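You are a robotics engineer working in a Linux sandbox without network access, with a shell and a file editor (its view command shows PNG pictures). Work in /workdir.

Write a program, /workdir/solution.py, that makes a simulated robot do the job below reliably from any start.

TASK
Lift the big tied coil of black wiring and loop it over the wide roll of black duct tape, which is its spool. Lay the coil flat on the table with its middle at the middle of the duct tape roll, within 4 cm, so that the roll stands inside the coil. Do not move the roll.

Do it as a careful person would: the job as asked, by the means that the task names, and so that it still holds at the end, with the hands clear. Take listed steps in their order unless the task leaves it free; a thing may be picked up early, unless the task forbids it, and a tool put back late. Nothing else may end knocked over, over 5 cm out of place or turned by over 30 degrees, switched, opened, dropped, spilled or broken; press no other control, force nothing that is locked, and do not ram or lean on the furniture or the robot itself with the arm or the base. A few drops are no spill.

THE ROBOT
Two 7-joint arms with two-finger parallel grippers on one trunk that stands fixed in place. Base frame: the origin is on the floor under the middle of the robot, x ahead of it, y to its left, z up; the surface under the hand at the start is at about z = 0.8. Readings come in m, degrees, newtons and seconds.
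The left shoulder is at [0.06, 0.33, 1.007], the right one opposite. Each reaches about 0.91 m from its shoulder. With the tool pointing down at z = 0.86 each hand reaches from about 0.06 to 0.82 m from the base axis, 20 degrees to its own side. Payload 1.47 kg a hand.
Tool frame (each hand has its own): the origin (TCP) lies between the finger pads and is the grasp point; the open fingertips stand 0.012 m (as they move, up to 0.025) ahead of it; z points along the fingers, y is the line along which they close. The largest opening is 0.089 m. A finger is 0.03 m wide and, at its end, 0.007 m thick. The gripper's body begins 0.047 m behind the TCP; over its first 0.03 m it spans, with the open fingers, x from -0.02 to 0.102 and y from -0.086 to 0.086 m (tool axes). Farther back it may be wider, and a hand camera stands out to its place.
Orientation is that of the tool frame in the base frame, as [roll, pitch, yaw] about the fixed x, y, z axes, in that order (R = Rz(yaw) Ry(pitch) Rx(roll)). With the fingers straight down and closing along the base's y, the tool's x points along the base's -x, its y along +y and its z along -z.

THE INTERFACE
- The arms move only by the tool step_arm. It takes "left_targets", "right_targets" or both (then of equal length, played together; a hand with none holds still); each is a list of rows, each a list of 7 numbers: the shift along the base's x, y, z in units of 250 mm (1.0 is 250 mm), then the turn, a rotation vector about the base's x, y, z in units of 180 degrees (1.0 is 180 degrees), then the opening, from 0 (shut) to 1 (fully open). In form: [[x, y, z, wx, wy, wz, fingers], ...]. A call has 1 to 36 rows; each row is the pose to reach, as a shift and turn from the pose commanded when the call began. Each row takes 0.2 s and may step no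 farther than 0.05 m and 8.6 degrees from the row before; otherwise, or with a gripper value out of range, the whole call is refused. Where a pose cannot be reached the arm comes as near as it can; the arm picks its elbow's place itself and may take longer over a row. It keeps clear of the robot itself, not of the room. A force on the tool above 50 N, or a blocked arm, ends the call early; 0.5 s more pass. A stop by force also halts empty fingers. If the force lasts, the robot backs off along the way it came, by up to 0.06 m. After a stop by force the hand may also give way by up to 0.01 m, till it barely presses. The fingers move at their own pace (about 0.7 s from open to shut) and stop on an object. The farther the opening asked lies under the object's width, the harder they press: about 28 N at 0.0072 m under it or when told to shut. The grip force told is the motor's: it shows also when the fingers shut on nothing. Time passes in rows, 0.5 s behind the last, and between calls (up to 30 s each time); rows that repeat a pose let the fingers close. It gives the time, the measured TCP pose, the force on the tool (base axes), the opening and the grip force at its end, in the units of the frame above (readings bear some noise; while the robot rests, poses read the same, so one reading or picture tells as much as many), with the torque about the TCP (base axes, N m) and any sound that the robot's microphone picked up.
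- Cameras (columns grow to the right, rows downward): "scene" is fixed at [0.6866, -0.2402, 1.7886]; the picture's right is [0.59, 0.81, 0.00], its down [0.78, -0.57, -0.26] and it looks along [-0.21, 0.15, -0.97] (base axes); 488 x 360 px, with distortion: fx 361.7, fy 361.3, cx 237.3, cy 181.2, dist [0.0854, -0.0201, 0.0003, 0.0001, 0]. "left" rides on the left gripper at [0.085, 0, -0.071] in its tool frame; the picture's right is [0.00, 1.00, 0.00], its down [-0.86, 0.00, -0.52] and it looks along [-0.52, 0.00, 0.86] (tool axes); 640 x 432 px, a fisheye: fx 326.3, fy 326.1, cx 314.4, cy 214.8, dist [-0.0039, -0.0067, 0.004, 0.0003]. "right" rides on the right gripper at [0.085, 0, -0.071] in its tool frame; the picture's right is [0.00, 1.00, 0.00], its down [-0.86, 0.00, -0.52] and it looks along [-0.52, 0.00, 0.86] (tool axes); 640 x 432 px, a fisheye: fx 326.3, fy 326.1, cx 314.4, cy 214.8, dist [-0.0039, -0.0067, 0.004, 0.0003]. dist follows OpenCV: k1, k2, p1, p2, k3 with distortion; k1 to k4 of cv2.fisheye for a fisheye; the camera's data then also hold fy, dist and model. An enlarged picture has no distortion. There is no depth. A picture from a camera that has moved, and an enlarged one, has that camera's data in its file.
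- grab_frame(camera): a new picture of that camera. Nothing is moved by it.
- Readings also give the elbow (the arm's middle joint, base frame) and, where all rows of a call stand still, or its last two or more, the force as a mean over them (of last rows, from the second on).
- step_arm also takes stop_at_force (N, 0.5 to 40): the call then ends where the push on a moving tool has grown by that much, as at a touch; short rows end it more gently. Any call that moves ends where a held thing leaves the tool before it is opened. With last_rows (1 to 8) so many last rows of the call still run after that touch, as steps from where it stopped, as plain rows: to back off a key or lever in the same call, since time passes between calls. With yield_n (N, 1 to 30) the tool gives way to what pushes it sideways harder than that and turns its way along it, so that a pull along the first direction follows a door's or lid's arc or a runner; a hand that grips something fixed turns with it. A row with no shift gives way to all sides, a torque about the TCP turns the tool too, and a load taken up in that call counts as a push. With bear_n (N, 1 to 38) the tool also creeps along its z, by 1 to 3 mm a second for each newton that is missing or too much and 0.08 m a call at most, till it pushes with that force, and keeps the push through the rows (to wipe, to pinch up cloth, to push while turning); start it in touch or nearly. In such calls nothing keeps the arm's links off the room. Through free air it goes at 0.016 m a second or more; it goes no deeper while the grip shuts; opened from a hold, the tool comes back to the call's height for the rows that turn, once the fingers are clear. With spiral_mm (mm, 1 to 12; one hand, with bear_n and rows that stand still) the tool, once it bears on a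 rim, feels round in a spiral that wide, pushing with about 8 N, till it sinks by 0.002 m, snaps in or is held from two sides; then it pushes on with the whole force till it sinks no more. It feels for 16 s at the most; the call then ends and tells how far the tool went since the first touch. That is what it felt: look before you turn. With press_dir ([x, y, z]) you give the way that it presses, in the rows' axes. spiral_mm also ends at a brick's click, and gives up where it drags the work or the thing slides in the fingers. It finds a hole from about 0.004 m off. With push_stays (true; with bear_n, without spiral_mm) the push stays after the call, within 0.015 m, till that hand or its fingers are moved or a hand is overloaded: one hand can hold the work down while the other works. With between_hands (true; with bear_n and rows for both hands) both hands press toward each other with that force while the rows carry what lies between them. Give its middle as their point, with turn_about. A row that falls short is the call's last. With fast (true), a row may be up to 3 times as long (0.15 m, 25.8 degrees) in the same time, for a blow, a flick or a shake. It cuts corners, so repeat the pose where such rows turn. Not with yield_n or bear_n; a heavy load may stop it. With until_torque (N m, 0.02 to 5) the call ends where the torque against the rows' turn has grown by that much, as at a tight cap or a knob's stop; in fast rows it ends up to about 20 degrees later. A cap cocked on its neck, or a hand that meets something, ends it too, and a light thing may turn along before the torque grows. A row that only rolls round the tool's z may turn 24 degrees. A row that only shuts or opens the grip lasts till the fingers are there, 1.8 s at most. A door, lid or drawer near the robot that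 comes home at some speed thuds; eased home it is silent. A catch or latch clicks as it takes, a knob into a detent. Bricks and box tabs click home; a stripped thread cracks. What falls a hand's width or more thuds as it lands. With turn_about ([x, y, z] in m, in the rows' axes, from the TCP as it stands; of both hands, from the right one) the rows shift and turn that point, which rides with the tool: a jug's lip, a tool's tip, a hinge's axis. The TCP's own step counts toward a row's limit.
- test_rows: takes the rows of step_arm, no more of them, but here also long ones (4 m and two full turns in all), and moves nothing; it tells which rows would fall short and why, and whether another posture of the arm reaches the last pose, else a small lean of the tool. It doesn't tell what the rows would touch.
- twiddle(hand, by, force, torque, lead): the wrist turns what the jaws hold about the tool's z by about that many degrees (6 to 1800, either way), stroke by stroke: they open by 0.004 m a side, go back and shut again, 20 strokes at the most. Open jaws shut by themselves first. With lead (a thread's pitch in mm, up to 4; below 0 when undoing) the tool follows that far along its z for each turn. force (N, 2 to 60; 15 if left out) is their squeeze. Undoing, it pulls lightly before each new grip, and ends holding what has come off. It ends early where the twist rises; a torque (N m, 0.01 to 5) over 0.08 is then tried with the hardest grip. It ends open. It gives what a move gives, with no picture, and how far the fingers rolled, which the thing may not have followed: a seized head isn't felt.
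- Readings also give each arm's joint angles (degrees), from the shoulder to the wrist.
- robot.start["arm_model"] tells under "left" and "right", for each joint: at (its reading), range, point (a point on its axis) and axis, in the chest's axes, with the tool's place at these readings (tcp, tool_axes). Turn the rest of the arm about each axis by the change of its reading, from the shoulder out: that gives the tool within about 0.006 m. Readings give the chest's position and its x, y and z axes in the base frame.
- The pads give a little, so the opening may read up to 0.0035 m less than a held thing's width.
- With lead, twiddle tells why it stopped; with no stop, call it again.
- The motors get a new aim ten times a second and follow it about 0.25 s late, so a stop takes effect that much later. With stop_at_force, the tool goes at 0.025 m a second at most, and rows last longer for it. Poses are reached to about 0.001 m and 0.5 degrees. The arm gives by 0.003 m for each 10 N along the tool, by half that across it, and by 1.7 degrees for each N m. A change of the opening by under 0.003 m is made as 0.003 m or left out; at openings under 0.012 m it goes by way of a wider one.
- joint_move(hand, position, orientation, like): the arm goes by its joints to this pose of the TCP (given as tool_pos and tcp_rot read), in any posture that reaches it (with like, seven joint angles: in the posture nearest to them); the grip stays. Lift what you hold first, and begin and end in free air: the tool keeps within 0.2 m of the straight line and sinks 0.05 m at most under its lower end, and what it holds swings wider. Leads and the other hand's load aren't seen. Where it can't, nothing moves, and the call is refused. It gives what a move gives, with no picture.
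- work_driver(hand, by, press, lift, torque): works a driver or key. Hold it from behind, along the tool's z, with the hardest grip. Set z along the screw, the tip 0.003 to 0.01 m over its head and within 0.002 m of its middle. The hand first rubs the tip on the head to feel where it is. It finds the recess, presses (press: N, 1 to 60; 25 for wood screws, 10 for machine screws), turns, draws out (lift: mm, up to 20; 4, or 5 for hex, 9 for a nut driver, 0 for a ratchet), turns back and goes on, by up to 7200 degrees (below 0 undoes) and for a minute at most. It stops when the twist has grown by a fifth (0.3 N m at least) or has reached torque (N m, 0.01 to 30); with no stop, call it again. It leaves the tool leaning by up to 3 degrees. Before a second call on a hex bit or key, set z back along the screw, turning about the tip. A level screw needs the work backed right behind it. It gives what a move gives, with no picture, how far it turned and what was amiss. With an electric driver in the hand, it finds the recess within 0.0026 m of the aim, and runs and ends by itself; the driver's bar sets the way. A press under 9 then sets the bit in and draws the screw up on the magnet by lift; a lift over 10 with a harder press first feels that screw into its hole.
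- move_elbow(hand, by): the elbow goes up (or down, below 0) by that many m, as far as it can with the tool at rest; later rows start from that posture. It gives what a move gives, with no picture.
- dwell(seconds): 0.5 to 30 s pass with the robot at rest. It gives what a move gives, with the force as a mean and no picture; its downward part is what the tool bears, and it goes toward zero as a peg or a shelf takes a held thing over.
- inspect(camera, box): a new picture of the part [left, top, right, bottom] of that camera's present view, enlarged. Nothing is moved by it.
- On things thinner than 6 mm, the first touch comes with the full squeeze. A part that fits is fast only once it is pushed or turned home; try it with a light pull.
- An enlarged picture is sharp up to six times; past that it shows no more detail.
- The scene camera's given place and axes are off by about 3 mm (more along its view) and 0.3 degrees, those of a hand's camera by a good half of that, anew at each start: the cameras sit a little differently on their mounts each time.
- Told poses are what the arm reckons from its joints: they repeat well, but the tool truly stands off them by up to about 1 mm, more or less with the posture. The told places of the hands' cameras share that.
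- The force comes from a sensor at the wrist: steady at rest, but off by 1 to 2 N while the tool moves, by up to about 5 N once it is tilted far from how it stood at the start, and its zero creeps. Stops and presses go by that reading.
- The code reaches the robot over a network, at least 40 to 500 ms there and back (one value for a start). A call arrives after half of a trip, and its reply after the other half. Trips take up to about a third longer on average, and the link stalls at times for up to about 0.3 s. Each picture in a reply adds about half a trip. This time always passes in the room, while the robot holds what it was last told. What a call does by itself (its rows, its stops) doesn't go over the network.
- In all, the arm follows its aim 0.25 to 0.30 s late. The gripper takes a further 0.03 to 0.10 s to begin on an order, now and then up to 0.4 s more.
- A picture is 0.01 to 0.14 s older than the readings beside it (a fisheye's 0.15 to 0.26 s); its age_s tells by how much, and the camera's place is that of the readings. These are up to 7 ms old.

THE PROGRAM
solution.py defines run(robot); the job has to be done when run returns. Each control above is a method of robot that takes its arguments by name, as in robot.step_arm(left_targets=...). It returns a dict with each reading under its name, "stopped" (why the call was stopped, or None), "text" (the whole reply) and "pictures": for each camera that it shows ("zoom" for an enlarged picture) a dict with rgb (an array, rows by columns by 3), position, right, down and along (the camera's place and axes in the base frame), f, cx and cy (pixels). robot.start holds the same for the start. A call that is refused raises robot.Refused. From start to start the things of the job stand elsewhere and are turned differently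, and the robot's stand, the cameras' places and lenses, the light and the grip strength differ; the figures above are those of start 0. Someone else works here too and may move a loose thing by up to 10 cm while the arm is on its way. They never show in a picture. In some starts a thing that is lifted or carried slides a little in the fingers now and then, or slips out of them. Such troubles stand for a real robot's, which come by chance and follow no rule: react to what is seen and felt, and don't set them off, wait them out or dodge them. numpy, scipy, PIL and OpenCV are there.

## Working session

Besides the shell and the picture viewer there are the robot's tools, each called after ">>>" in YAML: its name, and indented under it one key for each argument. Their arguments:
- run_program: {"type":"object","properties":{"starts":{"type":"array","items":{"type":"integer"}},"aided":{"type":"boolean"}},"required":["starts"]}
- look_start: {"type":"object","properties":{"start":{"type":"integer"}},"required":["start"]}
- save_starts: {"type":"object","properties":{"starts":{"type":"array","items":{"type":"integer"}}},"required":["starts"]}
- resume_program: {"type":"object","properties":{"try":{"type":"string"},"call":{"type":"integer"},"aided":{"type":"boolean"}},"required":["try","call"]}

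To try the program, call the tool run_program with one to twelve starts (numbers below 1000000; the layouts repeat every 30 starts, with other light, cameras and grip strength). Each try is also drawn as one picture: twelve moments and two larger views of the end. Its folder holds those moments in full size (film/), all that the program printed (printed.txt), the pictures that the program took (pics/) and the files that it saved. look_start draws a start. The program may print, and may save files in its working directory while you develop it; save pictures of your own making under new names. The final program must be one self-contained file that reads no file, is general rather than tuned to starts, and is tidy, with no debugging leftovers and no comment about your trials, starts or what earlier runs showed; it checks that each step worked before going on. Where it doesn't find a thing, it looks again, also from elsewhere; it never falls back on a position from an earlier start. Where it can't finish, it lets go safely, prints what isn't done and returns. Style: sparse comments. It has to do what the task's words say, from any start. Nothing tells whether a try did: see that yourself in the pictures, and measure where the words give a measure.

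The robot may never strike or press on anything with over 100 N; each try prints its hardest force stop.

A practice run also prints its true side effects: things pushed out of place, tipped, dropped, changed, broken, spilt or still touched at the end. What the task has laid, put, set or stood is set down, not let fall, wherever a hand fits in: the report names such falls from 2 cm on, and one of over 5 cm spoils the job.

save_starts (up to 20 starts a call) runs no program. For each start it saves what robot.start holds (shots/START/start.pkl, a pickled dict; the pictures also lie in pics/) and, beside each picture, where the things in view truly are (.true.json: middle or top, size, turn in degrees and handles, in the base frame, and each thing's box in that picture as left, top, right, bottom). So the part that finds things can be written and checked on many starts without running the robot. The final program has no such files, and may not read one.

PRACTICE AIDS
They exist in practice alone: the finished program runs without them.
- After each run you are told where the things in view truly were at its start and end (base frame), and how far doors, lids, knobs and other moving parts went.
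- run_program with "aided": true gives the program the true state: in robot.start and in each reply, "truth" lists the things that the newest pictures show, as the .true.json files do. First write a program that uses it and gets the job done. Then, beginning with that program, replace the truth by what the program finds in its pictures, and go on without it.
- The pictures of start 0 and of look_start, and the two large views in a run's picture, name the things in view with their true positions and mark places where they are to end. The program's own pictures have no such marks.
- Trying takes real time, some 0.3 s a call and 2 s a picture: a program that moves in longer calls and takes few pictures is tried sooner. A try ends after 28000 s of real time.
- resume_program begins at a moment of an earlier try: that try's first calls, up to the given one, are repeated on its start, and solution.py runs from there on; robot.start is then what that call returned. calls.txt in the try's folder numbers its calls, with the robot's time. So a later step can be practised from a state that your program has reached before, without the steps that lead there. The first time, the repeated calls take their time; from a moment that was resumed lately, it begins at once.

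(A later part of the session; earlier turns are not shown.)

>>> run_program:
  starts: [510000,510031,510062,510093,510124,510155,510186,510217,510248,510279]

```text
start 510000: the program ran to its end; ended at 57 s after 31 calls; force stops 0; side effects: none; picture: runs/036_start510000/film.png
truly, at the start (base frame, m): wiring loom middle [0.7, 0.005, 0.818], turned -90.0 degrees; table edge strip top [0.37, -0.35, 0.8], turned -90.0 degrees; duct tape middle [0.426, -0.102, 0.824], turned -90.0 degrees; crocodile clip middle [0.635, -0.223, 0.804], turned -90.0 degrees; clip jaw lever middle [0.635, -0.21, 0.804], turned to -0.0 degrees (shut 0.0, open 26.0); clip jaw lever middle [0.67, -0.204, 0.804], turned to -0.0 degrees (shut 0.0, open 26.0); two-clip lead middle [0.654, -0.323, 0.802]; crocodile clip middle [0.676, -0.213, 0.804], turned -90.0 degrees; two-clip lead middle [0.661, -0.325, 0.803]; A15 big round plug middle [0.694, -0.236, 0.809], turned 5.0 degrees; A15 unit injector lead middle [0.695, -0.329, 0.804]; A14 big round plug middle [0.72, -0.239, 0.809], turned -1.0 degrees; two-clip lead housing middle [0.651, -0.434, 0.808], turned -179.0 degrees; sensor lead housing middle [0.743, -0.254, 0.807], turned -4.0 degrees; A14 unit pump lead middle [0.727, -0.328, 0.804]; A15 lead housing middle [0.687, -0.428, 0.808], turned -180.0 degrees
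truly, at the end (base frame, m): wiring loom middle [0.456, -0.096, 0.818], turned -89.0 degrees; table edge strip top [0.37, -0.35, 0.8], turned -90.0 degrees; clip jaw lever middle [0.635, -0.21, 0.804], turned to -0.0 degrees (shut 0.0, open 26.0); crocodile clip middle [0.635, -0.223, 0.804], turned -90.0 degrees; duct tape middle [0.426, -0.102, 0.824], turned -90.0 degrees; clip jaw lever middle [0.67, -0.204, 0.804], turned to -0.0 degrees (shut 0.0, open 26.0); crocodile clip middle [0.676, -0.213, 0.804], turned -90.0 degrees; A15 big round plug middle [0.694, -0.236, 0.809], turned 5.0 degrees; two-clip lead middle [0.654, -0.323, 0.802]; two-clip lead middle [0.661, -0.325, 0.803]; A14 big round plug middle [0.72, -0.239, 0.809], turned -1.0 degrees; A15 unit injector lead middle [0.695, -0.329, 0.804]; sensor lead housing middle [0.743, -0.254, 0.807], turned -4.0 degrees; A14 unit pump lead middle [0.727, -0.328, 0.804]; A12 grey plug middle [0.768, -0.243, 0.807], turned 20.0 degrees; sensor lead middle [0.738, -0.349, 0.804]
truly, parts that move: clip jaw lever turns from 0 (shut) to 26 (open) degrees: -0 at the start, -0 to -0 on the way, -0 at the end; clip jaw lever turns from 0 (shut) to 26 (open) degrees: -0 at the start, -0 to -0 on the way, -0 at the end
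Done: the coil lies flat around the roll, their middles 2.9 cm apart.

start 510031: the program ran to its end; ended at 47 s after 30 calls; force stops 0; side effects: none; picture: runs/036_start510031/film.png
truly, at the start (base frame, m): wiring loom middle [0.7, -0.045, 0.818], turned -90.0 degrees; table edge strip top [0.37, -0.4, 0.8], turned -90.0 degrees; duct tape middle [0.45, -0.017, 0.824], turned -90.0 degrees; clip jaw lever middle [0.635, -0.26, 0.804], turned to -0.0 degrees (shut 0.0, open 26.0); crocodile clip middle [0.635, -0.273, 0.804], turned -90.0 degrees; clip jaw lever middle [0.669, -0.254, 0.804], turned to -0.0 degrees (shut 0.0, open 26.0); crocodile clip middle [0.676, -0.263, 0.804], turned -90.0 degrees; two-clip lead middle [0.654, -0.373, 0.802]; A15 big round plug middle [0.694, -0.286, 0.809], turned 5.0 degrees; two-clip lead middle [0.661, -0.375, 0.803]; A14 big round plug middle [0.72, -0.289, 0.809], turned -1.0 degrees; A15 unit injector lead middle [0.695, -0.379, 0.804]
truly, at the end (base frame, m): wiring loom middle [0.48, -0.012, 0.818], turned -90.0 degrees; table edge strip top [0.37, -0.4, 0.8], turned -90.0 degrees; duct tape middle [0.45, -0.017, 0.824], turned -90.0 degrees; clip jaw lever middle [0.635, -0.26, 0.804], turned to -0.0 degrees (shut 0.0, open 26.0); crocodile clip middle [0.635, -0.273, 0.804], turned -90.0 degrees; clip jaw lever middle [0.669, -0.254, 0.804], turned to -0.0 degrees (shut 0.0, open 26.0); crocodile clip middle [0.676, -0.263, 0.804], turned -90.0 degrees; A15 big round plug middle [0.694, -0.286, 0.809], turned 5.0 degrees; A14 big round plug middle [0.72, -0.289, 0.809], turned -1.0 degrees; sensor lead housing middle [0.743, -0.304, 0.807], turned -4.0 degrees; A12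 grey plug middle [0.768, -0.293, 0.807], turned 20.0 degrees; two-clip lead middle [0.654, -0.373, 0.802]; two-clip lead middle [0.661, -0.375, 0.803]; A11 pale grey plug middle [0.797, -0.279, 0.807], turned 29.0 degrees; A15 unit injector lead middle [0.695, -0.379, 0.804]; A14 unit pump lead middle [0.727, -0.378, 0.804]
truly, parts that move: clip jaw lever turns from 0 (shut) to 26 (open) degrees: -0 at the start, -0 to -0 on the way, -0 at the end; clip jaw lever turns from 0 (shut) to 26 (open) degrees: -0 at the start, -0 to -0 on the way, -0 at the end
Done: the coil lies flat around the roll, their middles 3.0 cm apart.

start 510062: the program ran to its end; ended at 51 s after 31 calls; force stops 0; side effects: none; picture: runs/036_start510062/film.png
truly, at the start (base frame, m): wiring loom middle [0.7, 0.005, 0.818], turned -90.0 degrees; table edge strip top [0.37, -0.35, 0.8], turned -90.0 degrees; duct tape middle [0.413, -0.017, 0.824], turned -90.0 degrees; clip jaw lever middle [0.635, -0.21, 0.804], turned to -0.0 degrees (shut 0.0, open 26.0); crocodile clip middle [0.635, -0.223, 0.804], turned -90.0 degrees; clip jaw lever middle [0.67, -0.204, 0.804], turned to -0.0 degrees (shut 0.0, open 26.0); crocodile clip middle [0.676, -0.213, 0.804], turned -90.0 degrees; two-clip lead middle [0.654, -0.323, 0.802]; two-clip lead middle [0.661, -0.325, 0.803]; A15 big round plug middle [0.694, -0.236, 0.809], turned 5.0 degrees; A14 big round plug middle [0.72, -0.239, 0.809], turned -1.0 degrees; A15 unit injector lead middle [0.695, -0.329, 0.804]; two-clip lead housing middle [0.651, -0.434, 0.808], turned -179.0 degrees; sensor lead housing middle [0.743, -0.254, 0.807], turned -4.0 degrees; A14 unit pump lead middle [0.727, -0.328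, 0.804]; A12 grey plug middle [0.768, -0.243, 0.807], turned 20.0 degrees
truly, at the end (base frame, m): wiring loom middle [0.442, -0.013, 0.818], turned -90.0 degrees; table edge strip top [0.37, -0.35, 0.8], turned -90.0 degrees; duct tape middle [0.413, -0.017, 0.824], turned -90.0 degrees; clip jaw lever middle [0.635, -0.21, 0.804], turned to -0.0 degrees (shut 0.0, open 26.0); crocodile clip middle [0.635, -0.223, 0.804], turned -90.0 degrees; clip jaw lever middle [0.67, -0.204, 0.804], turned to -0.0 degrees (shut 0.0, open 26.0); crocodile clip middle [0.676, -0.213, 0.804], turned -90.0 degrees; A15 big round plug middle [0.694, -0.236, 0.809], turned 5.0 degrees; A14 big round plug middle [0.72, -0.239, 0.809], turned -1.0 degrees; two-clip lead middle [0.654, -0.323, 0.802]; two-clip lead middle [0.661, -0.325, 0.803]; sensor lead housing middle [0.743, -0.254, 0.807], turned -4.0 degrees; A12 grey plug middle [0.768, -0.243, 0.807], turned 20.0 degrees; A15 unit injector lead middle [0.695, -0.329, 0.804]; A11 pale grey plug middle [0.797, -0.229, 0.807], turned 29.0 degrees; A14 unit pump lead middle [0.727, -0.328, 0.804]
truly, parts that move: clip jaw lever turns from 0 (shut) to 26 (open) degrees: -0 at the start, -0 to -0 on the way, -0 at the end; clip jaw lever turns from 0 (shut) to 26 (open) degrees: -0 at the start, -0 to -0 on the way, -0 at the end
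Done: the coil lies flat around the roll, their middles 2.8 cm apart.

start 510093: the program ran to its end; ended at 57 s after 30 calls; force stops 0; side effects: none; picture: runs/036_start510093/film.png
truly, at the start (base frame, m): wiring loom middle [0.75, 0.005, 0.818], turned -90.0 degrees; table edge strip top [0.42, -0.35, 0.8], turned -90.0 degrees; duct tape middle [0.469, -0.103, 0.824], turned -90.0 degrees; crocodile clip middle [0.685, -0.223, 0.804], turned -90.0 degrees; clip jaw lever middle [0.685, -0.21, 0.804], turned to -0.0 degrees (shut 0.0, open 26.0); two-clip lead middle [0.704, -0.323, 0.802]; clip jaw lever middle [0.72, -0.204, 0.804], turned to -0.0 degrees (shut 0.0, open 26.0); two-clip lead middle [0.711, -0.325, 0.803]; crocodile clip middle [0.726, -0.213, 0.804], turned -90.0 degrees; A15 big round plug middle [0.744, -0.236, 0.809], turned 5.0 degrees; two-clip lead housing middle [0.701, -0.434, 0.808], turned -179.0 degrees; A15 unit injector lead middle [0.745, -0.329, 0.804]
truly, at the end (base frame, m): wiring loom middle [0.5, -0.097, 0.818], turned -90.0 degrees; table edge strip top [0.42, -0.35, 0.8], turned -90.0 degrees; duct tape middle [0.469, -0.103, 0.824], turned -90.0 degrees; clip jaw lever middle [0.685, -0.21, 0.804], turned to -0.0 degrees (shut 0.0, open 26.0); crocodile clip middle [0.685, -0.223, 0.804], turned -90.0 degrees; clip jaw lever middle [0.72, -0.204, 0.804], turned to -0.0 degrees (shut 0.0, open 26.0); crocodile clip middle [0.726, -0.213, 0.804], turned -90.0 degrees; A15 big round plug middle [0.744, -0.236, 0.809], turned 5.0 degrees; two-clip lead middle [0.704, -0.323, 0.802]; two-clip lead middle [0.711, -0.325, 0.803]; A14 big round plug middle [0.77, -0.239, 0.809],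 turned -1.0 degrees; A15 unit injector lead middle [0.745, -0.329, 0.804]; sensor lead housing middle [0.793, -0.254, 0.807], turned -4.0 degrees; A14 unit pump lead middle [0.777, -0.328, 0.804]; A12 grey plug middle [0.818, -0.243, 0.807], turned 20.0 degrees; sensor lead middle [0.788, -0.349, 0.804]
truly, parts that move: clip jaw lever turns from 0 (shut) to 26 (open) degrees: -0 at the start, -0 to -0 on the way, -0 at the end; clip jaw lever turns from 0 (shut) to 26 (open) degrees: -0 at the start, -0 to -0 on the way, -0 at the end
Done: the coil lies flat around the roll, their middles 3.0 cm apart.

start 510124: the program ran to its end; ended at 56 s after 32 calls; force stops 0; side effects: none; picture: runs/036_start510124/film.png
truly, at the start (base frame, m): wiring loom middle [0.65, 0.005, 0.818], turned -90.0 degrees; table edge strip top [0.32, -0.35, 0.8], turned -90.0 degrees; kit tray middle [0.64, 0.42, 0.817], turned -90.0 degrees; duct tape middle [0.411, 0.093, 0.824], turned -90.0 degrees; clip jaw lever middle [0.585, -0.21, 0.804], turned to -0.0 degrees (shut 0.0, open 26.0); crocodile clip middle [0.585, -0.223, 0.804], turned -90.0 degrees; clip jaw lever middle [0.62, -0.204, 0.804], turned to -0.0 degrees (shut 0.0, open 26.0); crocodile clip middle [0.626, -0.213, 0.804], turned -90.0 degrees; A15 big round plug middle [0.644, -0.236, 0.809], turned 5.0 degrees; two-clip lead middle [0.604, -0.323, 0.802]
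truly, at the end (base frame, m): wiring loom middle [0.441, 0.098, 0.818], turned -90.0 degrees; table edge strip top [0.32, -0.35, 0.8], turned -90.0 degrees; duct tape middle [0.411, 0.093, 0.824], turned -90.0 degrees; clip jaw lever middle [0.585, -0.21, 0.804], turned to -0.0 degrees (shut 0.0, open 26.0); clip jaw lever middle [0.62, -0.204, 0.804], turned to -0.0 degrees (shut 0.0, open 26.0); crocodile clip middle [0.585, -0.223, 0.804], turned -90.0 degrees; crocodile clip middle [0.626, -0.213, 0.804], turned -90.0 degrees; A15 big round plug middle [0.644, -0.236, 0.809], turned 5.0 degrees; A14 big round plug middle [0.67, -0.239, 0.809], turned -1.0 degrees; sensor lead housing middle [0.693, -0.254, 0.807], turned -4.0 degrees; A12 grey plug middle [0.718, -0.243, 0.807], turned 20.0 degrees; A11 pale grey plug middle [0.747, -0.229, 0.807], turned 29.0 degrees; two-clip lead middle [0.604, -0.323, 0.802]; two-clip lead middle [0.611, -0.325, 0.803]; A10 orange-sealed plug middle [0.77, -0.235, 0.806], turned 21.0 degrees; A15 unit injector lead middle [0.645, -0.329, 0.804]
truly, parts that move: clip jaw lever turns from 0 (shut) to 26 (open) degrees: -0 at the start, -0 to -0 on the way, -0 at the end; clip jaw lever turns from 0 (shut) to 26 (open) degrees: -0 at the start, -0 to -0 on the way, -0 at the end
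Done: the coil lies flat around the roll, their middles 2.9 cm apart.

start 510155: the program ran to its end; ended at 51 s after 30 calls; force stops 0; side effects: none; picture: runs/036_start510155/film.png
truly, at the start (base frame, m): wiring loom middle [0.65, -0.044, 0.818], turned -90.0 degrees; table edge strip top [0.32, -0.4, 0.8], turned -90.0 degrees; duct tape middle [0.384, -0.005, 0.824], turned -90.0 degrees; kit tray middle [0.64, 0.37, 0.817], turned -90.0 degrees; clip jaw lever middle [0.585, -0.26, 0.804], turned to -0.0 degrees (shut 0.0, open 26.0); crocodile clip middle [0.585, -0.273, 0.804], turned -90.0 degrees; clip jaw lever middle [0.62, -0.254, 0.804], turned to -0.0 degrees (shut 0.0, open 26.0); crocodile clip middle [0.626, -0.263, 0.804], turned -90.0 degrees; A15 big round plug middle [0.644, -0.286, 0.809], turned 5.0 degrees
truly, at the end (base frame, m): wiring loom middle [0.414, 0.001, 0.818], turned -90.0 degrees; table edge strip top [0.32, -0.4, 0.8], turned -90.0 degrees; duct tape middle [0.384, -0.005, 0.824], turned -90.0 degrees; clip jaw lever middle [0.585, -0.26, 0.804], turned to -0.0 degrees (shut 0.0, open 26.0); crocodile clip middle [0.585, -0.273, 0.804], turned -90.0 degrees; clip jaw lever middle [0.62, -0.254, 0.804], turned to -0.0 degrees (shut 0.0, open 26.0); crocodile clip middle [0.626, -0.263, 0.804], turned -90.0 degrees; A15 big round plug middle [0.644, -0.286, 0.809], turned 5.0 degrees; A14 big round plug middle [0.67, -0.289, 0.809], turned -1.0 degrees; sensor lead housing middle [0.693, -0.304, 0.807], turned -4.0 degrees; A12 grey plug middle [0.718, -0.292, 0.807], turned 20.0 degrees; two-clip lead middle [0.604, -0.373, 0.802]; two-clip lead middle [0.611, -0.375, 0.803]; A11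 pale grey plug middle [0.747, -0.279, 0.807], turned 29.0 degrees; A15 unit injector lead middle [0.645, -0.378, 0.804]; A14 unit pump lead middle [0.677, -0.378, 0.804]
truly, parts that move: clip jaw lever turns from 0 (shut) to 26 (open) degrees: -0 at the start, -0 to -0 on the way, -0 at the end; clip jaw lever turns from 0 (shut) to 26 (open) degrees: -0 at the start, -0 to -0 on the way, -0 at the end
Done: the coil lies flat around the roll, their middles 3.0 cm apart.

start 510186: the program ran to its end; ended at 50 s after 30 calls; force stops 0; side effects: none; picture: runs/036_start510186/film.png
truly, at the start (base frame, m): wiring loom middle [0.75, 0.006, 0.818], turned -90.0 degrees; table edge strip top [0.42, -0.35, 0.8], turned -90.0 degrees; duct tape middle [0.482, 0.105, 0.824], turned -90.0 degrees; clip jaw lever middle [0.685, -0.21, 0.804], turned to -0.0 degrees (shut 0.0, open 26.0); crocodile clip middle [0.685, -0.223, 0.804], turned -90.0 degrees
truly, at the end (base frame, m): wiring loom middle [0.511, 0.11, 0.818], turned -90.0 degrees; table edge strip top [0.42, -0.35, 0.8], turned -90.0 degrees; duct tape middle [0.482, 0.105, 0.824], turned -90.0 degrees; clip jaw lever middle [0.685, -0.21, 0.804], turned to -0.0 degrees (shut 0.0, open 26.0); clip jaw lever middle [0.72, -0.204, 0.804], turned to -0.0 degrees (shut 0.0, open 26.0); crocodile clip middle [0.685, -0.223, 0.804], turned -90.0 degrees; crocodile clip middle [0.726, -0.213, 0.804], turned -90.0 degrees; A15 big round plug middle [0.744, -0.236, 0.809], turned 5.0 degrees; A14 big round plug middle [0.77, -0.239, 0.809], turned -1.0 degrees; sensor lead housing middle [0.793, -0.254, 0.807], turned -4.0 degrees; A12 grey plug middle [0.818, -0.242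, 0.807], turned 20.0 degrees; A11 pale grey plug middle [0.847, -0.229, 0.807], turned 29.0 degrees; two-clip lead middle [0.704, -0.323, 0.802]; two-clip lead middle [0.711, -0.325, 0.803]; A15 unit injector lead middle [0.745, -0.328, 0.804]; A10 orange-sealed plug middle [0.87, -0.235, 0.806], turned 21.0 degrees
truly, parts that move: clip jaw lever turns from 0 (shut) to 26 (open) degrees: -0 at the start, -0 to -0 on the way, -0 at the end; clip jaw lever turns from 0 (shut) to 26 (open) degrees: -0 at the start, -0 to -0 on the way, -0 at the end; clip jaw lever turns from 0 (shut) to 26 (open) degrees: -0 at the start, -0 to -0 on the way, -0 at the end
Done: the coil lies flat around the roll, their middles 2.8 cm apart.

start 510217: the program ran to its end; ended at 49 s after 30 calls; force stops 0; side effects: none; picture: runs/036_start510217/film.png
truly, at the start (base frame, m): wiring loom middle [0.716, -0.043, 0.818], turned -1.0 degrees; table edge strip top [0.42, -0.4, 0.8], turned -90.0 degrees; duct tape middle [0.465, -0.003, 0.824], turned -90.0 degrees; clip jaw lever middle [0.685, -0.26, 0.804], turned to -0.0 degrees (shut 0.0, open 26.0); crocodile clip middle [0.685, -0.273, 0.804], turned -90.0 degrees; clip jaw lever middle [0.719, -0.254, 0.804], turned to -0.0 degrees (shut 0.0, open 26.0); crocodile clip middle [0.726, -0.263, 0.804], turned -90.0 degrees; two-clip lead middle [0.704, -0.373, 0.802]; A15 big round plug middle [0.744, -0.286, 0.809], turned 5.0 degrees; two-clip lead middle [0.711, -0.375, 0.803]; kit tray middle [0.74, 0.37, 0.817], turned -90.0 degrees
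truly, at the end (base frame, m): wiring loom middle [0.461, 0.026, 0.818], turned -1.0 degrees; table edge strip top [0.42, -0.4, 0.8], turned -90.0 degrees; duct tape middle [0.465, -0.003, 0.824], turned -90.0 degrees; kit tray middle [0.74, 0.37, 0.817], turned -90.0 degrees; clip jaw lever middle [0.685, -0.26, 0.804], turned to -0.0 degrees (shut 0.0, open 26.0); clip jaw lever middle [0.719, -0.254, 0.804], turned to -0.0 degrees (shut 0.0, open 26.0); crocodile clip middle [0.685, -0.273, 0.804], turned -90.0 degrees; crocodile clip middle [0.726, -0.263, 0.804], turned -90.0 degrees
truly, parts that move: clip jaw lever turns from 0 (shut) to 26 (open) degrees: -0 at the start, -0 to -0 on the way, -0 at the end; clip jaw lever turns from 0 (shut) to 26 (open) degrees: -0 at the start, -0 to -0 on the way, -0 at the end
Done: the coil lies flat around the roll, their middles 2.9 cm apart.

start 510248: the program ran to its end; ended at 73 s after 50 calls; force stops 0; side effects: none; picture: runs/036_start510248/film.png
truly, at the start (base frame, m): wiring loom middle [0.7, 0.005, 0.818], turned -90.0 degrees; table edge strip top [0.37, -0.35, 0.8], turned -90.0 degrees; duct tape middle [0.448, 0.128, 0.824], turned -90.0 degrees; clip jaw lever middle [0.635, -0.21, 0.804], turned to -0.0 degrees (shut 0.0, open 26.0); crocodile clip middle [0.635, -0.223, 0.804], turned -90.0 degrees; clip jaw lever middle [0.67, -0.204, 0.804], turned to -0.0 degrees (shut 0.0, open 26.0); crocodile clip middle [0.676, -0.213, 0.804], turned -90.0 degrees; A15 big round plug middle [0.694, -0.236, 0.809], turned 5.0 degrees
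truly, at the end (base frame, m): wiring loom middle [0.476, 0.131, 0.818], turned -93.0 degrees; table edge strip top [0.37, -0.35, 0.8], turned -90.0 degrees; duct tape middle [0.448, 0.128, 0.824], turned -90.0 degrees; clip jaw lever middle [0.635, -0.21, 0.804], turned to -0.0 degrees (shut 0.0, open 26.0); clip jaw lever middle [0.67, -0.204, 0.804], turned to -0.0 degrees (shut 0.0, open 26.0); crocodile clip middle [0.635, -0.223, 0.804], turned -90.0 degrees; crocodile clip middle [0.676, -0.213, 0.804], turned -90.0 degrees; A15 big round plug middle [0.694, -0.236, 0.809], turned 5.0 degrees; A14 big round plug middle [0.72, -0.239, 0.809], turned -1.0 degrees; sensor lead housing middle [0.743, -0.254, 0.807], turned -4.0 degrees; A12 grey plug middle [0.768, -0.243, 0.807], turned 20.0 degrees; A11 pale grey plug middle [0.797, -0.229, 0.807], turned 29.0 degrees; kit tray middle [0.69, 0.42, 0.817], turned -90.0 degrees; two-clip lead middle [0.654, -0.323, 0.802]; two-clip lead middle [0.661, -0.325, 0.803]; A10 orange-sealed plug middle [0.82, -0.235, 0.806], turned 21.0 degrees
truly, parts that move: clip jaw lever turns from 0 (shut) to 26 (open) degrees: -0 at the start, -0 to -0 on the way, -0 at the end; clip jaw lever turns from 0 (shut) to 26 (open) degrees: -0 at the start, -0 to -0 on the way, -0 at the end
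Setting the coil down: the left hand has no hold on the coil.
Done: the coil lies flat around the roll, their middles 2.8 cm apart.

start 510279: the program ran to its end; ended at 50 s after 30 calls; force stops 0; side effects: none; picture: runs/036_start510279/film.png
truly, at the start (base frame, m): wiring loom middle [0.7, 0.005, 0.818], turned -90.0 degrees; table edge strip top [0.37, -0.35, 0.8], turned -90.0 degrees; duct tape middle [0.404, 0.084, 0.824], turned -90.0 degrees; clip jaw lever middle [0.635, -0.21, 0.804], turned to -0.0 degrees (shut 0.0, open 26.0); crocodile clip middle [0.635, -0.223, 0.804], turned -90.0 degrees; clip jaw lever middle [0.67, -0.204, 0.804], turned to -0.0 degrees (shut 0.0, open 26.0); crocodile clip middle [0.676, -0.213, 0.804], turned -90.0 degrees; A15 big round plug middle [0.694, -0.236, 0.809], turned 5.0 degrees; two-clip lead middle [0.654, -0.323, 0.802]; two-clip lead middle [0.661, -0.325, 0.803]; A14 big round plug middle [0.72, -0.239, 0.809], turned -1.0 degrees; kit tray middle [0.69, 0.42, 0.817], turned -90.0 degrees; A15 unit injector lead middle [0.695, -0.329, 0.804]; sensor lead housing middle [0.743, -0.254, 0.807], turned -4.0 degrees; A12 grey plug middle [0.768, -0.243, 0.807], turned 20.0 degrees; A14 unit pump lead middle [0.727, -0.328, 0.804]
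truly, at the end (base frame, m): wiring loom middle [0.434, 0.089, 0.818], turned -90.0 degrees; table edge strip top [0.37, -0.35, 0.8], turned -90.0 degrees; duct tape middle [0.404, 0.084, 0.824], turned -90.0 degrees; clip jaw lever middle [0.635, -0.21, 0.804], turned to -0.0 degrees (shut 0.0, open 26.0); crocodile clip middle [0.635, -0.223, 0.804], turned -90.0 degrees; clip jaw lever middle [0.67, -0.204, 0.804], turned to -0.0 degrees (shut 0.0, open 26.0); crocodile clip middle [0.676, -0.213, 0.804], turned -90.0 degrees; A15 big round plug middle [0.694, -0.236, 0.809], turned 5.0 degrees; A14 big round plug middle [0.72, -0.239, 0.809], turned -1.0 degrees; sensor lead housing middle [0.743, -0.254, 0.807], turned -4.0 degrees; A12 grey plug middle [0.768, -0.243, 0.807], turned 20.0 degrees; two-clip lead middle [0.654, -0.323, 0.802]; two-clip lead middle [0.661, -0.325, 0.803]; A11 pale grey plug middle [0.797, -0.229, 0.807], turned 29.0 degrees; A15 unit injector lead middle [0.695, -0.329, 0.804]; A14 unit pump lead middle [0.727, -0.328, 0.804]
truly, parts that move: clip jaw lever turns from 0 (shut) to 26 (open) degrees: -0 at the start, -0 to -0 on the way, -0 at the end; clip jaw lever turns from 0 (shut) to 26 (open) degrees: -0 at the start, -0 to -0 on the way, -0 at the end
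Done: the coil lies flat around the roll, their middles 2.9 cm apart.
```

>>> run_program:
  starts: [510310,510341,510372,510403,510434,510465,510496,510527,510558,510589]

```text
start 510310: the program ran to its end; ended at 48 s after 30 calls; force stops 0; side effects: none; picture: runs/037_start510310/film.png
truly, at the start (base frame, m): wiring loom middle [0.7, 0.056, 0.818], turned -90.0 degrees; table edge strip top [0.37, -0.3, 0.8], turned -90.0 degrees; duct tape middle [0.407, 0.026, 0.824], turned -90.0 degrees; clip jaw lever middle [0.635, -0.16, 0.804], turned to -0.0 degrees (shut 0.0, open 26.0); crocodile clip middle [0.635, -0.173, 0.804], turned -90.0 degrees; clip jaw lever middle [0.67, -0.154, 0.804], turned to -0.0 degrees (shut 0.0, open 26.0); crocodile clip middle [0.676, -0.163, 0.804], turned -90.0 degrees; two-clip lead middle [0.654, -0.273, 0.802]; two-clip lead middle [0.661, -0.275, 0.803]; A15 big round plug middle [0.694, -0.186, 0.809], turned 5.0 degrees
truly, at the end (base frame, m): wiring loom middle [0.436, 0.031, 0.818], turned -90.0 degrees; table edge strip top [0.37, -0.3, 0.8], turned -90.0 degrees; duct tape middle [0.407, 0.026, 0.824], turned -90.0 degrees; clip jaw lever middle [0.635, -0.16, 0.804], turned to -0.0 degrees (shut 0.0, open 26.0); crocodile clip middle [0.635, -0.173, 0.804], turned -90.0 degrees; clip jaw lever middle [0.67, -0.154, 0.804], turned to -0.0 degrees (shut 0.0, open 26.0); crocodile clip middle [0.676, -0.163, 0.804], turned -90.0 degrees; A15 big round plug middle [0.694, -0.186, 0.809], turned 5.0 degrees; A14 big round plug middle [0.72, -0.189, 0.809], turned -1.0 degrees; two-clip lead middle [0.654, -0.273, 0.802]; two-clip lead middle [0.661, -0.275, 0.803]; sensor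 lead housing middle [0.743, -0.204, 0.807], turned -4.0 degrees; A12 grey plug middle [0.768, -0.192, 0.807], turned 20.0 degrees; A15 unit injector lead middle [0.695, -0.278, 0.804]; A11 pale grey plug middle [0.797, -0.179, 0.807], turned 29.0 degrees; A14 unit pump lead middle [0.727, -0.278, 0.804]
truly, parts that move: clip jaw lever turns from 0 (shut) to 26 (open) degrees: -0 at the start, -0 to -0 on the way, -0 at the end; clip jaw lever turns from 0 (shut) to 26 (open) degrees: -0 at the start, -0 to -0 on the way, -0 at the end
Done: the coil lies flat around the roll, their middles 2.9 cm apart.

start 510341: the program ran to its end; ended at 55 s after 30 calls; force stops 0; side effects: none; picture: runs/037_start510341/film.png
truly, at the start (base frame, m): wiring loom middle [0.7, -0.044, 0.818], turned -90.0 degrees; table edge strip top [0.37, -0.4, 0.8], turned -90.0 degrees; duct tape middle [0.408, 0.042, 0.824], turned -90.0 degrees; kit tray middle [0.69, 0.37, 0.817], turned -90.0 degrees; clip jaw lever middle [0.635, -0.26, 0.804], turned to -0.0 degrees (shut 0.0, open 26.0); crocodile clip middle [0.635, -0.273, 0.804], turned -90.0 degrees; clip jaw lever middle [0.67, -0.254, 0.804], turned to -0.0 degrees (shut 0.0, open 26.0); crocodile clip middle [0.676, -0.263, 0.804], turned -90.0 degrees
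truly, at the end (base frame, m): wiring loom middle [0.437, 0.047, 0.818], turned -90.0 degrees; table edge strip top [0.37, -0.4, 0.8], turned -90.0 degrees; duct tape middle [0.408, 0.042, 0.824], turned -90.0 degrees; clip jaw lever middle [0.635, -0.26, 0.804], turned to -0.0 degrees (shut 0.0, open 26.0); crocodile clip middle [0.635, -0.273, 0.804], turned -90.0 degrees; clip jaw lever middle [0.67, -0.254, 0.804], turned to -0.0 degrees (shut 0.0, open 26.0); crocodile clip middle [0.676, -0.263, 0.804], turned -90.0 degrees; A15 big round plug middle [0.694, -0.286, 0.809], turned 5.0 degrees; A14 big round plug middle [0.72, -0.289, 0.809], turned -1.0 degrees; sensor lead housing middle [0.743, -0.304, 0.807], turned -4.0 degrees; A12 grey plug middle [0.768, -0.292, 0.807], turned 20.0 degrees; two-clip lead middle [0.654, -0.373, 0.802]; two-clip lead middle [0.661, -0.375, 0.803]; A11 pale grey plug middle [0.797, -0.279, 0.807], turned 29.0 degrees; A15 unit injector lead middle [0.695, -0.378, 0.804]; A10 orange-sealed plug middle [0.82, -0.285, 0.806], turned 21.0 degrees
truly, parts that move: clip jaw lever turns from 0 (shut) to 26 (open) degrees: -0 at the start, -0 to -0 on the way, -0 at the end; clip jaw lever turns from 0 (shut) to 26 (open) degrees: -0 at the start, -0 to -0 on the way, -0 at the end
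Done: the coil lies flat around the roll, their middles 2.8 cm apart.

start 510372: the program ran to its end; ended at 51 s after 30 calls; force stops 0; side effects: none; picture: runs/037_start510372/film.png
truly, at the start (base frame, m): wiring loom middle [0.75, 0.056, 0.818], turned -90.0 degrees; table edge strip top [0.42, -0.3, 0.8], turned -90.0 degrees; duct tape middle [0.465, -0.017, 0.824], turned -90.0 degrees
truly, at the end (base frame, m): wiring loom middle [0.494, -0.012, 0.818], turned -90.0 degrees; table edge strip top [0.42, -0.3, 0.8], turned -90.0 degrees; duct tape middle [0.465, -0.017, 0.824], turned -90.0 degrees; clip jaw lever middle [0.685, -0.16, 0.804], turned to -0.0 degrees (shut 0.0, open 26.0); crocodile clip middle [0.685, -0.173, 0.804], turned -90.0 degrees; clip jaw lever middle [0.72, -0.154, 0.804], turned to -0.0 degrees (shut 0.0, open 26.0); crocodile clip middle [0.726, -0.163, 0.804], turned -90.0 degrees; A15 big round plug middle [0.744, -0.186, 0.809], turned 5.0 degrees; two-clip lead middle [0.704, -0.273, 0.802]; A14 big round plug middle [0.77, -0.189, 0.809], turned -1.0 degrees; two-clip lead middle [0.711, -0.275, 0.803]; sensor lead housing middle [0.793, -0.204, 0.807], turned -4.0 degrees; A15 unit injector lead middle [0.745, -0.278, 0.804]; A12 grey plug middle [0.818, -0.192, 0.807], turned 20.0 degrees; A14 unit pump lead middle [0.777, -0.278, 0.804]; A11 pale grey plug middle [0.847, -0.179, 0.807], turned 29.0 degrees
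truly, parts that move: clip jaw lever turns from 0 (shut) to 26 (open) degrees: -0 at the start, -0 to -0 on the way, -0 at the end; clip jaw lever turns from 0 (shut) to 26 (open) degrees: -0 at the start, -0 to -0 on the way, -0 at the end
Done: the coil lies flat around the roll, their middles 2.9 cm apart.

start 510403: the program ran to its end; ended at 78 s after 50 calls; force stops 0; side effects: none; picture: runs/037_start510403/film.png
truly, at the start (base frame, m): wiring loom middle [0.7, 0.005, 0.818], turned -90.0 degrees; table edge strip top [0.37, -0.35, 0.8], turned -90.0 degrees; duct tape middle [0.408, -0.061, 0.824], turned -90.0 degrees; crocodile clip middle [0.635, -0.223, 0.804], turned -90.0 degrees; clip jaw lever middle [0.635, -0.21, 0.804], turned to -0.0 degrees (shut 0.0, open 26.0); two-clip lead middle [0.654, -0.323, 0.802]; clip jaw lever middle [0.67, -0.204, 0.804], turned to -0.0 degrees (shut 0.0, open 26.0); two-clip lead middle [0.661, -0.325, 0.803]; crocodile clip middle [0.676, -0.213, 0.804], turned -90.0 degrees; A15 big round plug middle [0.694, -0.236, 0.809], turned 5.0 degrees; A15 unit injector lead middle [0.695, -0.329, 0.804]; A14 big round plug middle [0.72, -0.239, 0.809], turned -1.0 degrees; two-clip lead housing middle [0.651, -0.434, 0.808], turned -179.0 degrees; A14 unit pump lead middle [0.727, -0.328, 0.804]; sensor lead housing middle [0.743, -0.254, 0.807], turned -4.0 degrees; A15 lead housing middle [0.687, -0.428, 0.808], turned -180.0 degrees
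truly, at the end (base frame, m): wiring loom middle [0.439, -0.057, 0.818], turned -92.0 degrees; table edge strip top [0.37, -0.35, 0.8], turned -90.0 degrees; duct tape middle [0.408, -0.061, 0.824], turned -90.0 degrees; clip jaw lever middle [0.635, -0.21, 0.804], turned to -0.0 degrees (shut 0.0, open 26.0); crocodile clip middle [0.635, -0.223, 0.804], turned -90.0 degrees; clip jaw lever middle [0.67, -0.204, 0.804], turned to -0.0 degrees (shut 0.0, open 26.0); crocodile clip middle [0.676, -0.213, 0.804], turned -90.0 degrees; A15 big round plug middle [0.694, -0.236, 0.809], turned 5.0 degrees; two-clip lead middle [0.654, -0.323, 0.802]; A14 big round plug middle [0.72, -0.239, 0.809], turned -1.0 degrees; two-clip lead middle [0.661, -0.325, 0.803]; sensor lead housing middle [0.743, -0.254, 0.807], turned -4.0 degrees; A15 unit injector lead middle [0.695, -0.329, 0.804]; A12 grey plug middle [0.768, -0.243, 0.807], turned 20.0 degrees; A14 unit pump lead middle [0.727, -0.328, 0.804]; A11 pale grey plug middle [0.797, -0.229, 0.807], turned 29.0 degrees
truly, parts that move: clip jaw lever turns from 0 (shut) to 26 (open) degrees: -0 at the start, -0 to -0 on the way, -0 at the end; clip jaw lever turns from 0 (shut) to 26 (open) degrees: -0 at the start, -0 to -0 on the way, -0 at the end
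Setting the coil down: the left hand has no hold on the coil.
Done: the coil lies flat around the roll, their middles 3.0 cm apart.

start 510434: the program ran to its end; ended at 109 s after 71 calls; force stops 0; side effects: none; picture: runs/037_start510434/film.png
truly, at the start (base frame, m): wiring loom middle [0.75, 0.005, 0.818], turned -90.0 degrees; table edge strip top [0.42, -0.35, 0.8], turned -90.0 degrees; duct tape middle [0.461, -0.081, 0.824], turned -90.0 degrees; clip jaw lever middle [0.685, -0.21, 0.804], turned to -0.0 degrees (shut 0.0, open 26.0); crocodile clip middle [0.685, -0.223, 0.804], turned -90.0 degrees; clip jaw lever middle [0.72, -0.204, 0.804], turned to -0.0 degrees (shut 0.0, open 26.0); crocodile clip middle [0.726, -0.213, 0.804], turned -90.0 degrees; two-clip lead middle [0.704, -0.323, 0.802]; A15 big round plug middle [0.744, -0.236, 0.809], turned 5.0 degrees; two-clip lead middle [0.711, -0.325, 0.803]; A14 big round plug middle [0.77, -0.239, 0.809], turned -1.0 degrees; A15 unit injector lead middle [0.745, -0.329, 0.804]; two-clip lead housing middle [0.701, -0.434, 0.808], turned -179.0 degrees; sensor lead housing middle [0.793, -0.254, 0.807], turned -4.0 degrees
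truly, at the end (base frame, m): wiring loom middle [0.491, -0.078, 0.818], turned -93.0 degrees; table edge strip top [0.42, -0.35, 0.8], turned -90.0 degrees; duct tape middle [0.461, -0.081, 0.824], turned -90.0 degrees; clip jaw lever middle [0.685, -0.21, 0.804], turned to -0.0 degrees (shut 0.0, open 26.0); crocodile clip middle [0.685, -0.223, 0.804], turned -90.0 degrees; clip jaw lever middle [0.72, -0.204, 0.804], turned to -0.0 degrees (shut 0.0, open 26.0); crocodile clip middle [0.726, -0.213, 0.804], turned -90.0 degrees; A15 big round plug middle [0.744, -0.236, 0.809], turned 5.0 degrees; two-clip lead middle [0.704, -0.323, 0.802]; two-clip lead middle [0.711, -0.325, 0.803]; A14 big round plug middle [0.77, -0.239, 0.809], turned -1.0 degrees; A15 unit injector lead middle [0.745, -0.329, 0.804]; sensor lead housing middle [0.793, -0.254, 0.807], turned -4.0 degrees; A12 grey plug middle [0.818, -0.243, 0.807], turned 20.0 degrees; A14 unit pump lead middle [0.777, -0.328, 0.804]; sensor lead middle [0.788, -0.349, 0.804]
truly, parts that move: clip jaw lever turns from 0 (shut) to 26 (open) degrees: -0 at the start, -0 to -0 on the way, -0 at the end; clip jaw lever turns from 0 (shut) to 26 (open) degrees: -0 at the start, -0 to -0 on the way, -0 at the end
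Setting the coil down: the left hand has no hold on the coil.
Setting the coil down: the left hand has no hold on the coil.
Done: the coil lies flat around the roll, their middles 2.9 cm apart.

start 510465: the program ran to its end; ended at 53 s after 30 calls; force stops 0; side effects: none; picture: runs/037_start510465/film.png
truly, at the start (base frame, m): wiring loom middle [0.7, 0.005, 0.818], turned -90.0 degrees; table edge strip top [0.37, -0.35, 0.8], turned -90.0 degrees; duct tape middle [0.428, -0.104, 0.824], turned -90.0 degrees; clip jaw lever middle [0.635, -0.21, 0.804], turned to -0.0 degrees (shut 0.0, open 26.0); crocodile clip middle [0.635, -0.223, 0.804], turned -90.0 degrees; clip jaw lever middle [0.67, -0.204, 0.804], turned to -0.0 degrees (shut 0.0, open 26.0); crocodile clip middle [0.676, -0.213, 0.804], turned -90.0 degrees; two-clip lead middle [0.654, -0.323, 0.802]; two-clip lead middle [0.661, -0.325, 0.803]; A15 big round plug middle [0.694, -0.236, 0.809], turned 5.0 degrees; A14 big round plug middle [0.72, -0.239, 0.809], turned -1.0 degrees; A15 unit injector lead middle [0.695, -0.329, 0.804]; two-clip lead housing middle [0.651, -0.434, 0.808], turned -179.0 degrees; sensor lead housing middle [0.743, -0.254, 0.807], turned -4.0 degrees; A14 unit pump lead middle [0.727, -0.328, 0.804]; A12 grey plug middle [0.768, -0.243, 0.807], turned 20.0 degrees
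truly, at the end (base frame, m): wiring loom middle [0.458, -0.098, 0.818], turned -90.0 degrees; table edge strip top [0.37, -0.35, 0.8], turned -90.0 degrees; clip jaw lever middle [0.635, -0.21, 0.804], turned to -0.0 degrees (shut 0.0, open 26.0); crocodile clip middle [0.635, -0.223, 0.804], turned -90.0 degrees; duct tape middle [0.428, -0.104, 0.824], turned -90.0 degrees; clip jaw lever middle [0.67, -0.204, 0.804], turned to -0.0 degrees (shut 0.0, open 26.0); crocodile clip middle [0.676, -0.213, 0.804], turned -90.0 degrees; A15 big round plug middle [0.694, -0.236, 0.809], turned 5.0 degrees; two-clip lead middle [0.654, -0.323, 0.802]; two-clip lead middle [0.661, -0.325, 0.803]; A14 big round plug middle [0.72, -0.239, 0.809], turned -1.0 degrees; A15 unit injector lead middle [0.695, -0.329, 0.804]; sensor lead housing middle [0.743, -0.254, 0.807], turned -4.0 degrees; A14 unit pump lead middle [0.727, -0.328, 0.804]; A12 grey plug middle [0.768, -0.243, 0.807], turned 20.0 degrees; sensor lead middle [0.738, -0.349, 0.804]
truly, parts that move: clip jaw lever turns from 0 (shut) to 26 (open) degrees: -0 at the start, -0 to -0 on the way, -0 at the end; clip jaw lever turns from 0 (shut) to 26 (open) degrees: -0 at the start, -0 to -0 on the way, -0 at the end
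Done: the coil lies flat around the roll, their middles 3.0 cm apart.

start 510496: the program ran to its end; ended at 209 s after 154 calls; force stops 0; side effects: none; picture: runs/037_start510496/film.png
truly, at the start (base frame, m): wiring loom middle [0.65, 0.006, 0.818], turned -90.0 degrees; table edge strip top [0.32, -0.35, 0.8], turned -90.0 degrees; duct tape middle [0.378, 0.115, 0.824], turned -90.0 degrees; clip jaw lever middle [0.585, -0.21, 0.804], turned to -0.0 degrees (shut 0.0, open 26.0); crocodile clip middle [0.585, -0.223, 0.804], turned -90.0 degrees; clip jaw lever middle [0.62, -0.204, 0.804], turned to -0.0 degrees (shut 0.0, open 26.0); crocodile clip middle [0.626, -0.213, 0.804], turned -90.0 degrees; A15 big round plug middle [0.644, -0.236, 0.809], turned 5.0 degrees; A14 big round plug middle [0.67, -0.239, 0.809], turned -1.0 degrees; two-clip lead middle [0.604, -0.323, 0.802]; two-clip lead middle [0.611, -0.325, 0.803]
truly, at the end (base frame, m): wiring loom middle [0.408, 0.118, 0.818], turned -92.0 degrees; table edge strip top [0.32, -0.35, 0.8], turned -90.0 degrees; duct tape middle [0.378, 0.115, 0.824], turned -90.0 degrees; clip jaw lever middle [0.585, -0.21, 0.804], turned to -0.0 degrees (shut 0.0, open 26.0); clip jaw lever middle [0.62, -0.204, 0.804], turned to -0.0 degrees (shut 0.0, open 26.0); crocodile clip middle [0.585, -0.223, 0.804], turned -90.0 degrees; crocodile clip middle [0.626, -0.213, 0.804], turned -90.0 degrees; A15 big round plug middle [0.644, -0.236, 0.809], turned 5.0 degrees; A14 big round plug middle [0.67, -0.239, 0.809], turned -1.0 degrees; sensor lead housing middle [0.693, -0.254, 0.807], turned -4.0 degrees; A12 grey plug middle [0.718, -0.242, 0.807], turned 20.0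 degrees; A11 pale grey plug middle [0.747, -0.229, 0.807], turned 29.0 degrees; two-clip lead middle [0.604, -0.323, 0.802]; two-clip lead middle [0.611, -0.325, 0.803]; A15 unit injector lead middle [0.645, -0.328, 0.804]; A10 orange-sealed plug middle [0.77, -0.235, 0.806], turned 21.0 degrees
truly, parts that move: clip jaw lever turns from 0 (shut) to 26 (open) degrees: -0 at the start, -0 to -0 on the way, -0 at the end; clip jaw lever turns from 0 (shut) to 26 (open) degrees: -0 at the start, -0 to -0 on the way, -0 at the end
Setting the coil down: the right hand has no hold on the coil.
Setting the coil down: the coil met something on its way.
Setting the coil down: the left hand has no hold on the coil.
Setting the coil down: the right hand has no hold on the coil.
Setting the coil down: the right hand has no hold on the coil.
Setting the coil down: the left hand has no hold on the coil.
Done: the coil lies flat around the roll, their middles 2.9 cm apart.

start 510527: the program ran to its end; ended at 56 s after 30 calls; force stops 0; side effects: none; picture: runs/037_start510527/film.png
truly, at the start (base frame, m): wiring loom middle [0.75, 0.005, 0.818], turned -90.0 degrees; table edge strip top [0.42, -0.35, 0.8], turned -90.0 degrees; duct tape middle [0.512, 0.087, 0.824], turned -90.0 degrees; clip jaw lever middle [0.685, -0.21, 0.804], turned to -0.0 degrees (shut 0.0, open 26.0); crocodile clip middle [0.685, -0.223, 0.804], turned -90.0 degrees; clip jaw lever middle [0.72, -0.204, 0.804], turned to -0.0 degrees (shut 0.0, open 26.0); crocodile clip middle [0.726, -0.213, 0.804], turned -90.0 degrees; A15 big round plug middle [0.744, -0.236, 0.809], turned 5.0 degrees; two-clip lead middle [0.704, -0.323, 0.802]; A14 big round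 plug middle [0.77, -0.239, 0.809], turned -1.0 degrees; two-clip lead middle [0.711, -0.325, 0.803]; A15 unit injector lead middle [0.745, -0.329, 0.804]; sensor lead housing middle [0.793, -0.254, 0.807], turned -4.0 degrees; A12 grey plug middle [0.818, -0.243, 0.807], turned 20.0 degrees
truly, at the end (base frame, m): wiring loom middle [0.543, 0.092, 0.818], turned -90.0 degrees; table edge strip top [0.42, -0.35, 0.8], turned -90.0 degrees; duct tape middle [0.512, 0.087, 0.824], turned -90.0 degrees; clip jaw lever middle [0.685, -0.21, 0.804], turned to -0.0 degrees (shut 0.0, open 26.0); clip jaw lever middle [0.72, -0.204, 0.804], turned to -0.0 degrees (shut 0.0, open 26.0); crocodile clip middle [0.685, -0.223, 0.804], turned -90.0 degrees; crocodile clip middle [0.726, -0.213, 0.804], turned -90.0 degrees; A15 big round plug middle [0.744, -0.236, 0.809], turned 5.0 degrees; A14 big round plug middle [0.77, -0.239, 0.809], turned -1.0 degrees; sensor lead housing middle [0.793, -0.254, 0.807], turned -4.0 degrees; A12 grey plug middle [0.818, -0.243, 0.807], turned 20.0 degrees; A11 pale grey plug middle [0.847, -0.229, 0.807], turned 29.0 degrees; two-clip lead middle [0.704, -0.323, 0.802]; two-clip lead middle [0.711, -0.325, 0.803]; A10 orange-sealed plug middle [0.87, -0.235, 0.806], turned 21.0 degrees; A15 unit injector lead middle [0.745, -0.329, 0.804]
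truly, parts that move: clip jaw lever turns from 0 (shut) to 26 (open) degrees: -0 at the start, -0 to -0 on the way, -0 at the end; clip jaw lever turns from 0 (shut) to 26 (open) degrees: -0 at the start, -0 to -0 on the way, -0 at the end
Done: the coil lies flat around the roll, their middles 3.1 cm apart.

start 510558: the program ran to its end; ended at 47 s after 30 calls; force stops 0; side effects: none; picture: runs/037_start510558/film.png
truly, at the start (base frame, m): wiring loom middle [0.7, 0.005, 0.818], turned -90.0 degrees; table edge strip top [0.37, -0.35, 0.8], turned -90.0 degrees; duct tape middle [0.417, -0.15, 0.824], turned -90.0 degrees; clip jaw lever middle [0.635, -0.21, 0.804], turned to -0.0 degrees (shut 0.0, open 26.0); crocodile clip middle [0.635, -0.223, 0.804], turned -90.0 degrees; clip jaw lever middle [0.67, -0.204, 0.804], turned to -0.0 degrees (shut 0.0, open 26.0); crocodile clip middle [0.676, -0.213, 0.804], turned -90.0 degrees; two-clip lead middle [0.654, -0.323, 0.802]; A15 big round plug middle [0.694, -0.236, 0.809], turned 5.0 degrees; two-clip lead middle [0.661, -0.325, 0.803]; A14 big round plug middle [0.72, -0.239, 0.809], turned -1.0 degrees; A15 unit injector lead middle [0.695, -0.329, 0.804]; sensor lead housing middle [0.743, -0.254, 0.807], turned -4.0 degrees; kit tray middle [0.69, 0.42, 0.817], turned -90.0 degrees; two-clip lead housing middle [0.651, -0.434, 0.808], turned -179.0 degrees; A14 unit pump lead middle [0.727, -0.328, 0.804]
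truly, at the end (base frame, m): wiring loom middle [0.448, -0.144, 0.818], turned -90.0 degrees; table edge strip top [0.37, -0.35, 0.8], turned -90.0 degrees; duct tape middle [0.417, -0.15, 0.824], turned -90.0 degrees; crocodile clip middle [0.635, -0.223, 0.804], turned -90.0 degrees; clip jaw lever middle [0.635, -0.21, 0.804], turned to -0.0 degrees (shut 0.0, open 26.0); two-clip lead middle [0.654, -0.323, 0.802]; clip jaw lever middle [0.67, -0.204, 0.804], turned to -0.0 degrees (shut 0.0, open 26.0); crocodile clip middle [0.676, -0.213, 0.804], turned -90.0 degrees; two-clip lead middle [0.661, -0.325, 0.803]; A15 big round plug middle [0.694, -0.236, 0.809], turned 5.0 degrees; A15 unit injector lead middle [0.695, -0.329, 0.804]; A14 big round plug middle [0.72, -0.239, 0.809], turned -1.0 degrees; A14 unit pump lead middle [0.727, -0.328, 0.804]; sensor lead housing middle [0.743, -0.254, 0.807], turned -4.0 degrees; two-clip lead housing middle [0.651, -0.434, 0.808], turned -179.0 degrees; sensor lead middle [0.738, -0.349, 0.804]
truly, parts that move: clip jaw lever turns from 0 (shut) to 26 (open) degrees: -0 at the start, -0 to -0 on the way, -0 at the end; clip jaw lever turns from 0 (shut) to 26 (open) degrees: -0 at the start, -0 to -0 on the way, -0 at the end
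Done: the coil lies flat around the roll, their middles 3.0 cm apart.

start 510589: the program ran to its end; ended at 55 s after 31 calls; force stops 0; side effects: none; picture: runs/037_start510589/film.png
truly, at the start (base frame, m): wiring loom middle [0.75, -0.044, 0.818], turned -90.0 degrees; table edge strip top [0.42, -0.4, 0.8], turned -90.0 degrees; duct tape middle [0.467, 0.013, 0.824], turned -90.0 degrees; kit tray middle [0.74, 0.37, 0.817], turned -90.0 degrees
truly, at the end (base frame, m): wiring loom middle [0.497, 0.017, 0.818], turned -90.0 degrees; table edge strip top [0.42, -0.4, 0.8], turned -90.0 degrees; duct tape middle [0.467, 0.013, 0.824], turned -90.0 degrees; clip jaw lever middle [0.685, -0.26, 0.804], turned to -0.0 degrees (shut 0.0, open 26.0); crocodile clip middle [0.685, -0.273, 0.804], turned -90.0 degrees; clip jaw lever middle [0.72, -0.254, 0.804], turned to -0.0 degrees (shut 0.0, open 26.0); crocodile clip middle [0.726, -0.263, 0.804], turned -90.0 degrees; A15 big round plug middle [0.744, -0.286, 0.809], turned 5.0 degrees; A14 big round plug middle [0.77, -0.289, 0.809], turned -1.0 degrees; sensor lead housing middle [0.793, -0.304, 0.807], turned -4.0 degrees; A12 grey plug middle [0.818, -0.292, 0.807], turned 20.0 degrees; two-clip lead middle [0.704, -0.373, 0.802]; two-clip lead middle [0.711, -0.375, 0.803]; A11 pale grey plug middle [0.847, -0.279, 0.807], turned 29.0 degrees; A15 unit injector lead middle [0.745, -0.378, 0.804]; A14 unit pump lead middle [0.777, -0.378, 0.804]
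truly, parts that move: clip jaw lever turns from 0 (shut) to 26 (open) degrees: -0 at the start, -0 to -0 on the way, -0 at the end; clip jaw lever turns from 0 (shut) to 26 (open) degrees: -0 at the start, -0 to -0 on the way, -0 at the end
Done: the coil lies flat around the roll, their middles 3.0 cm apart.
```

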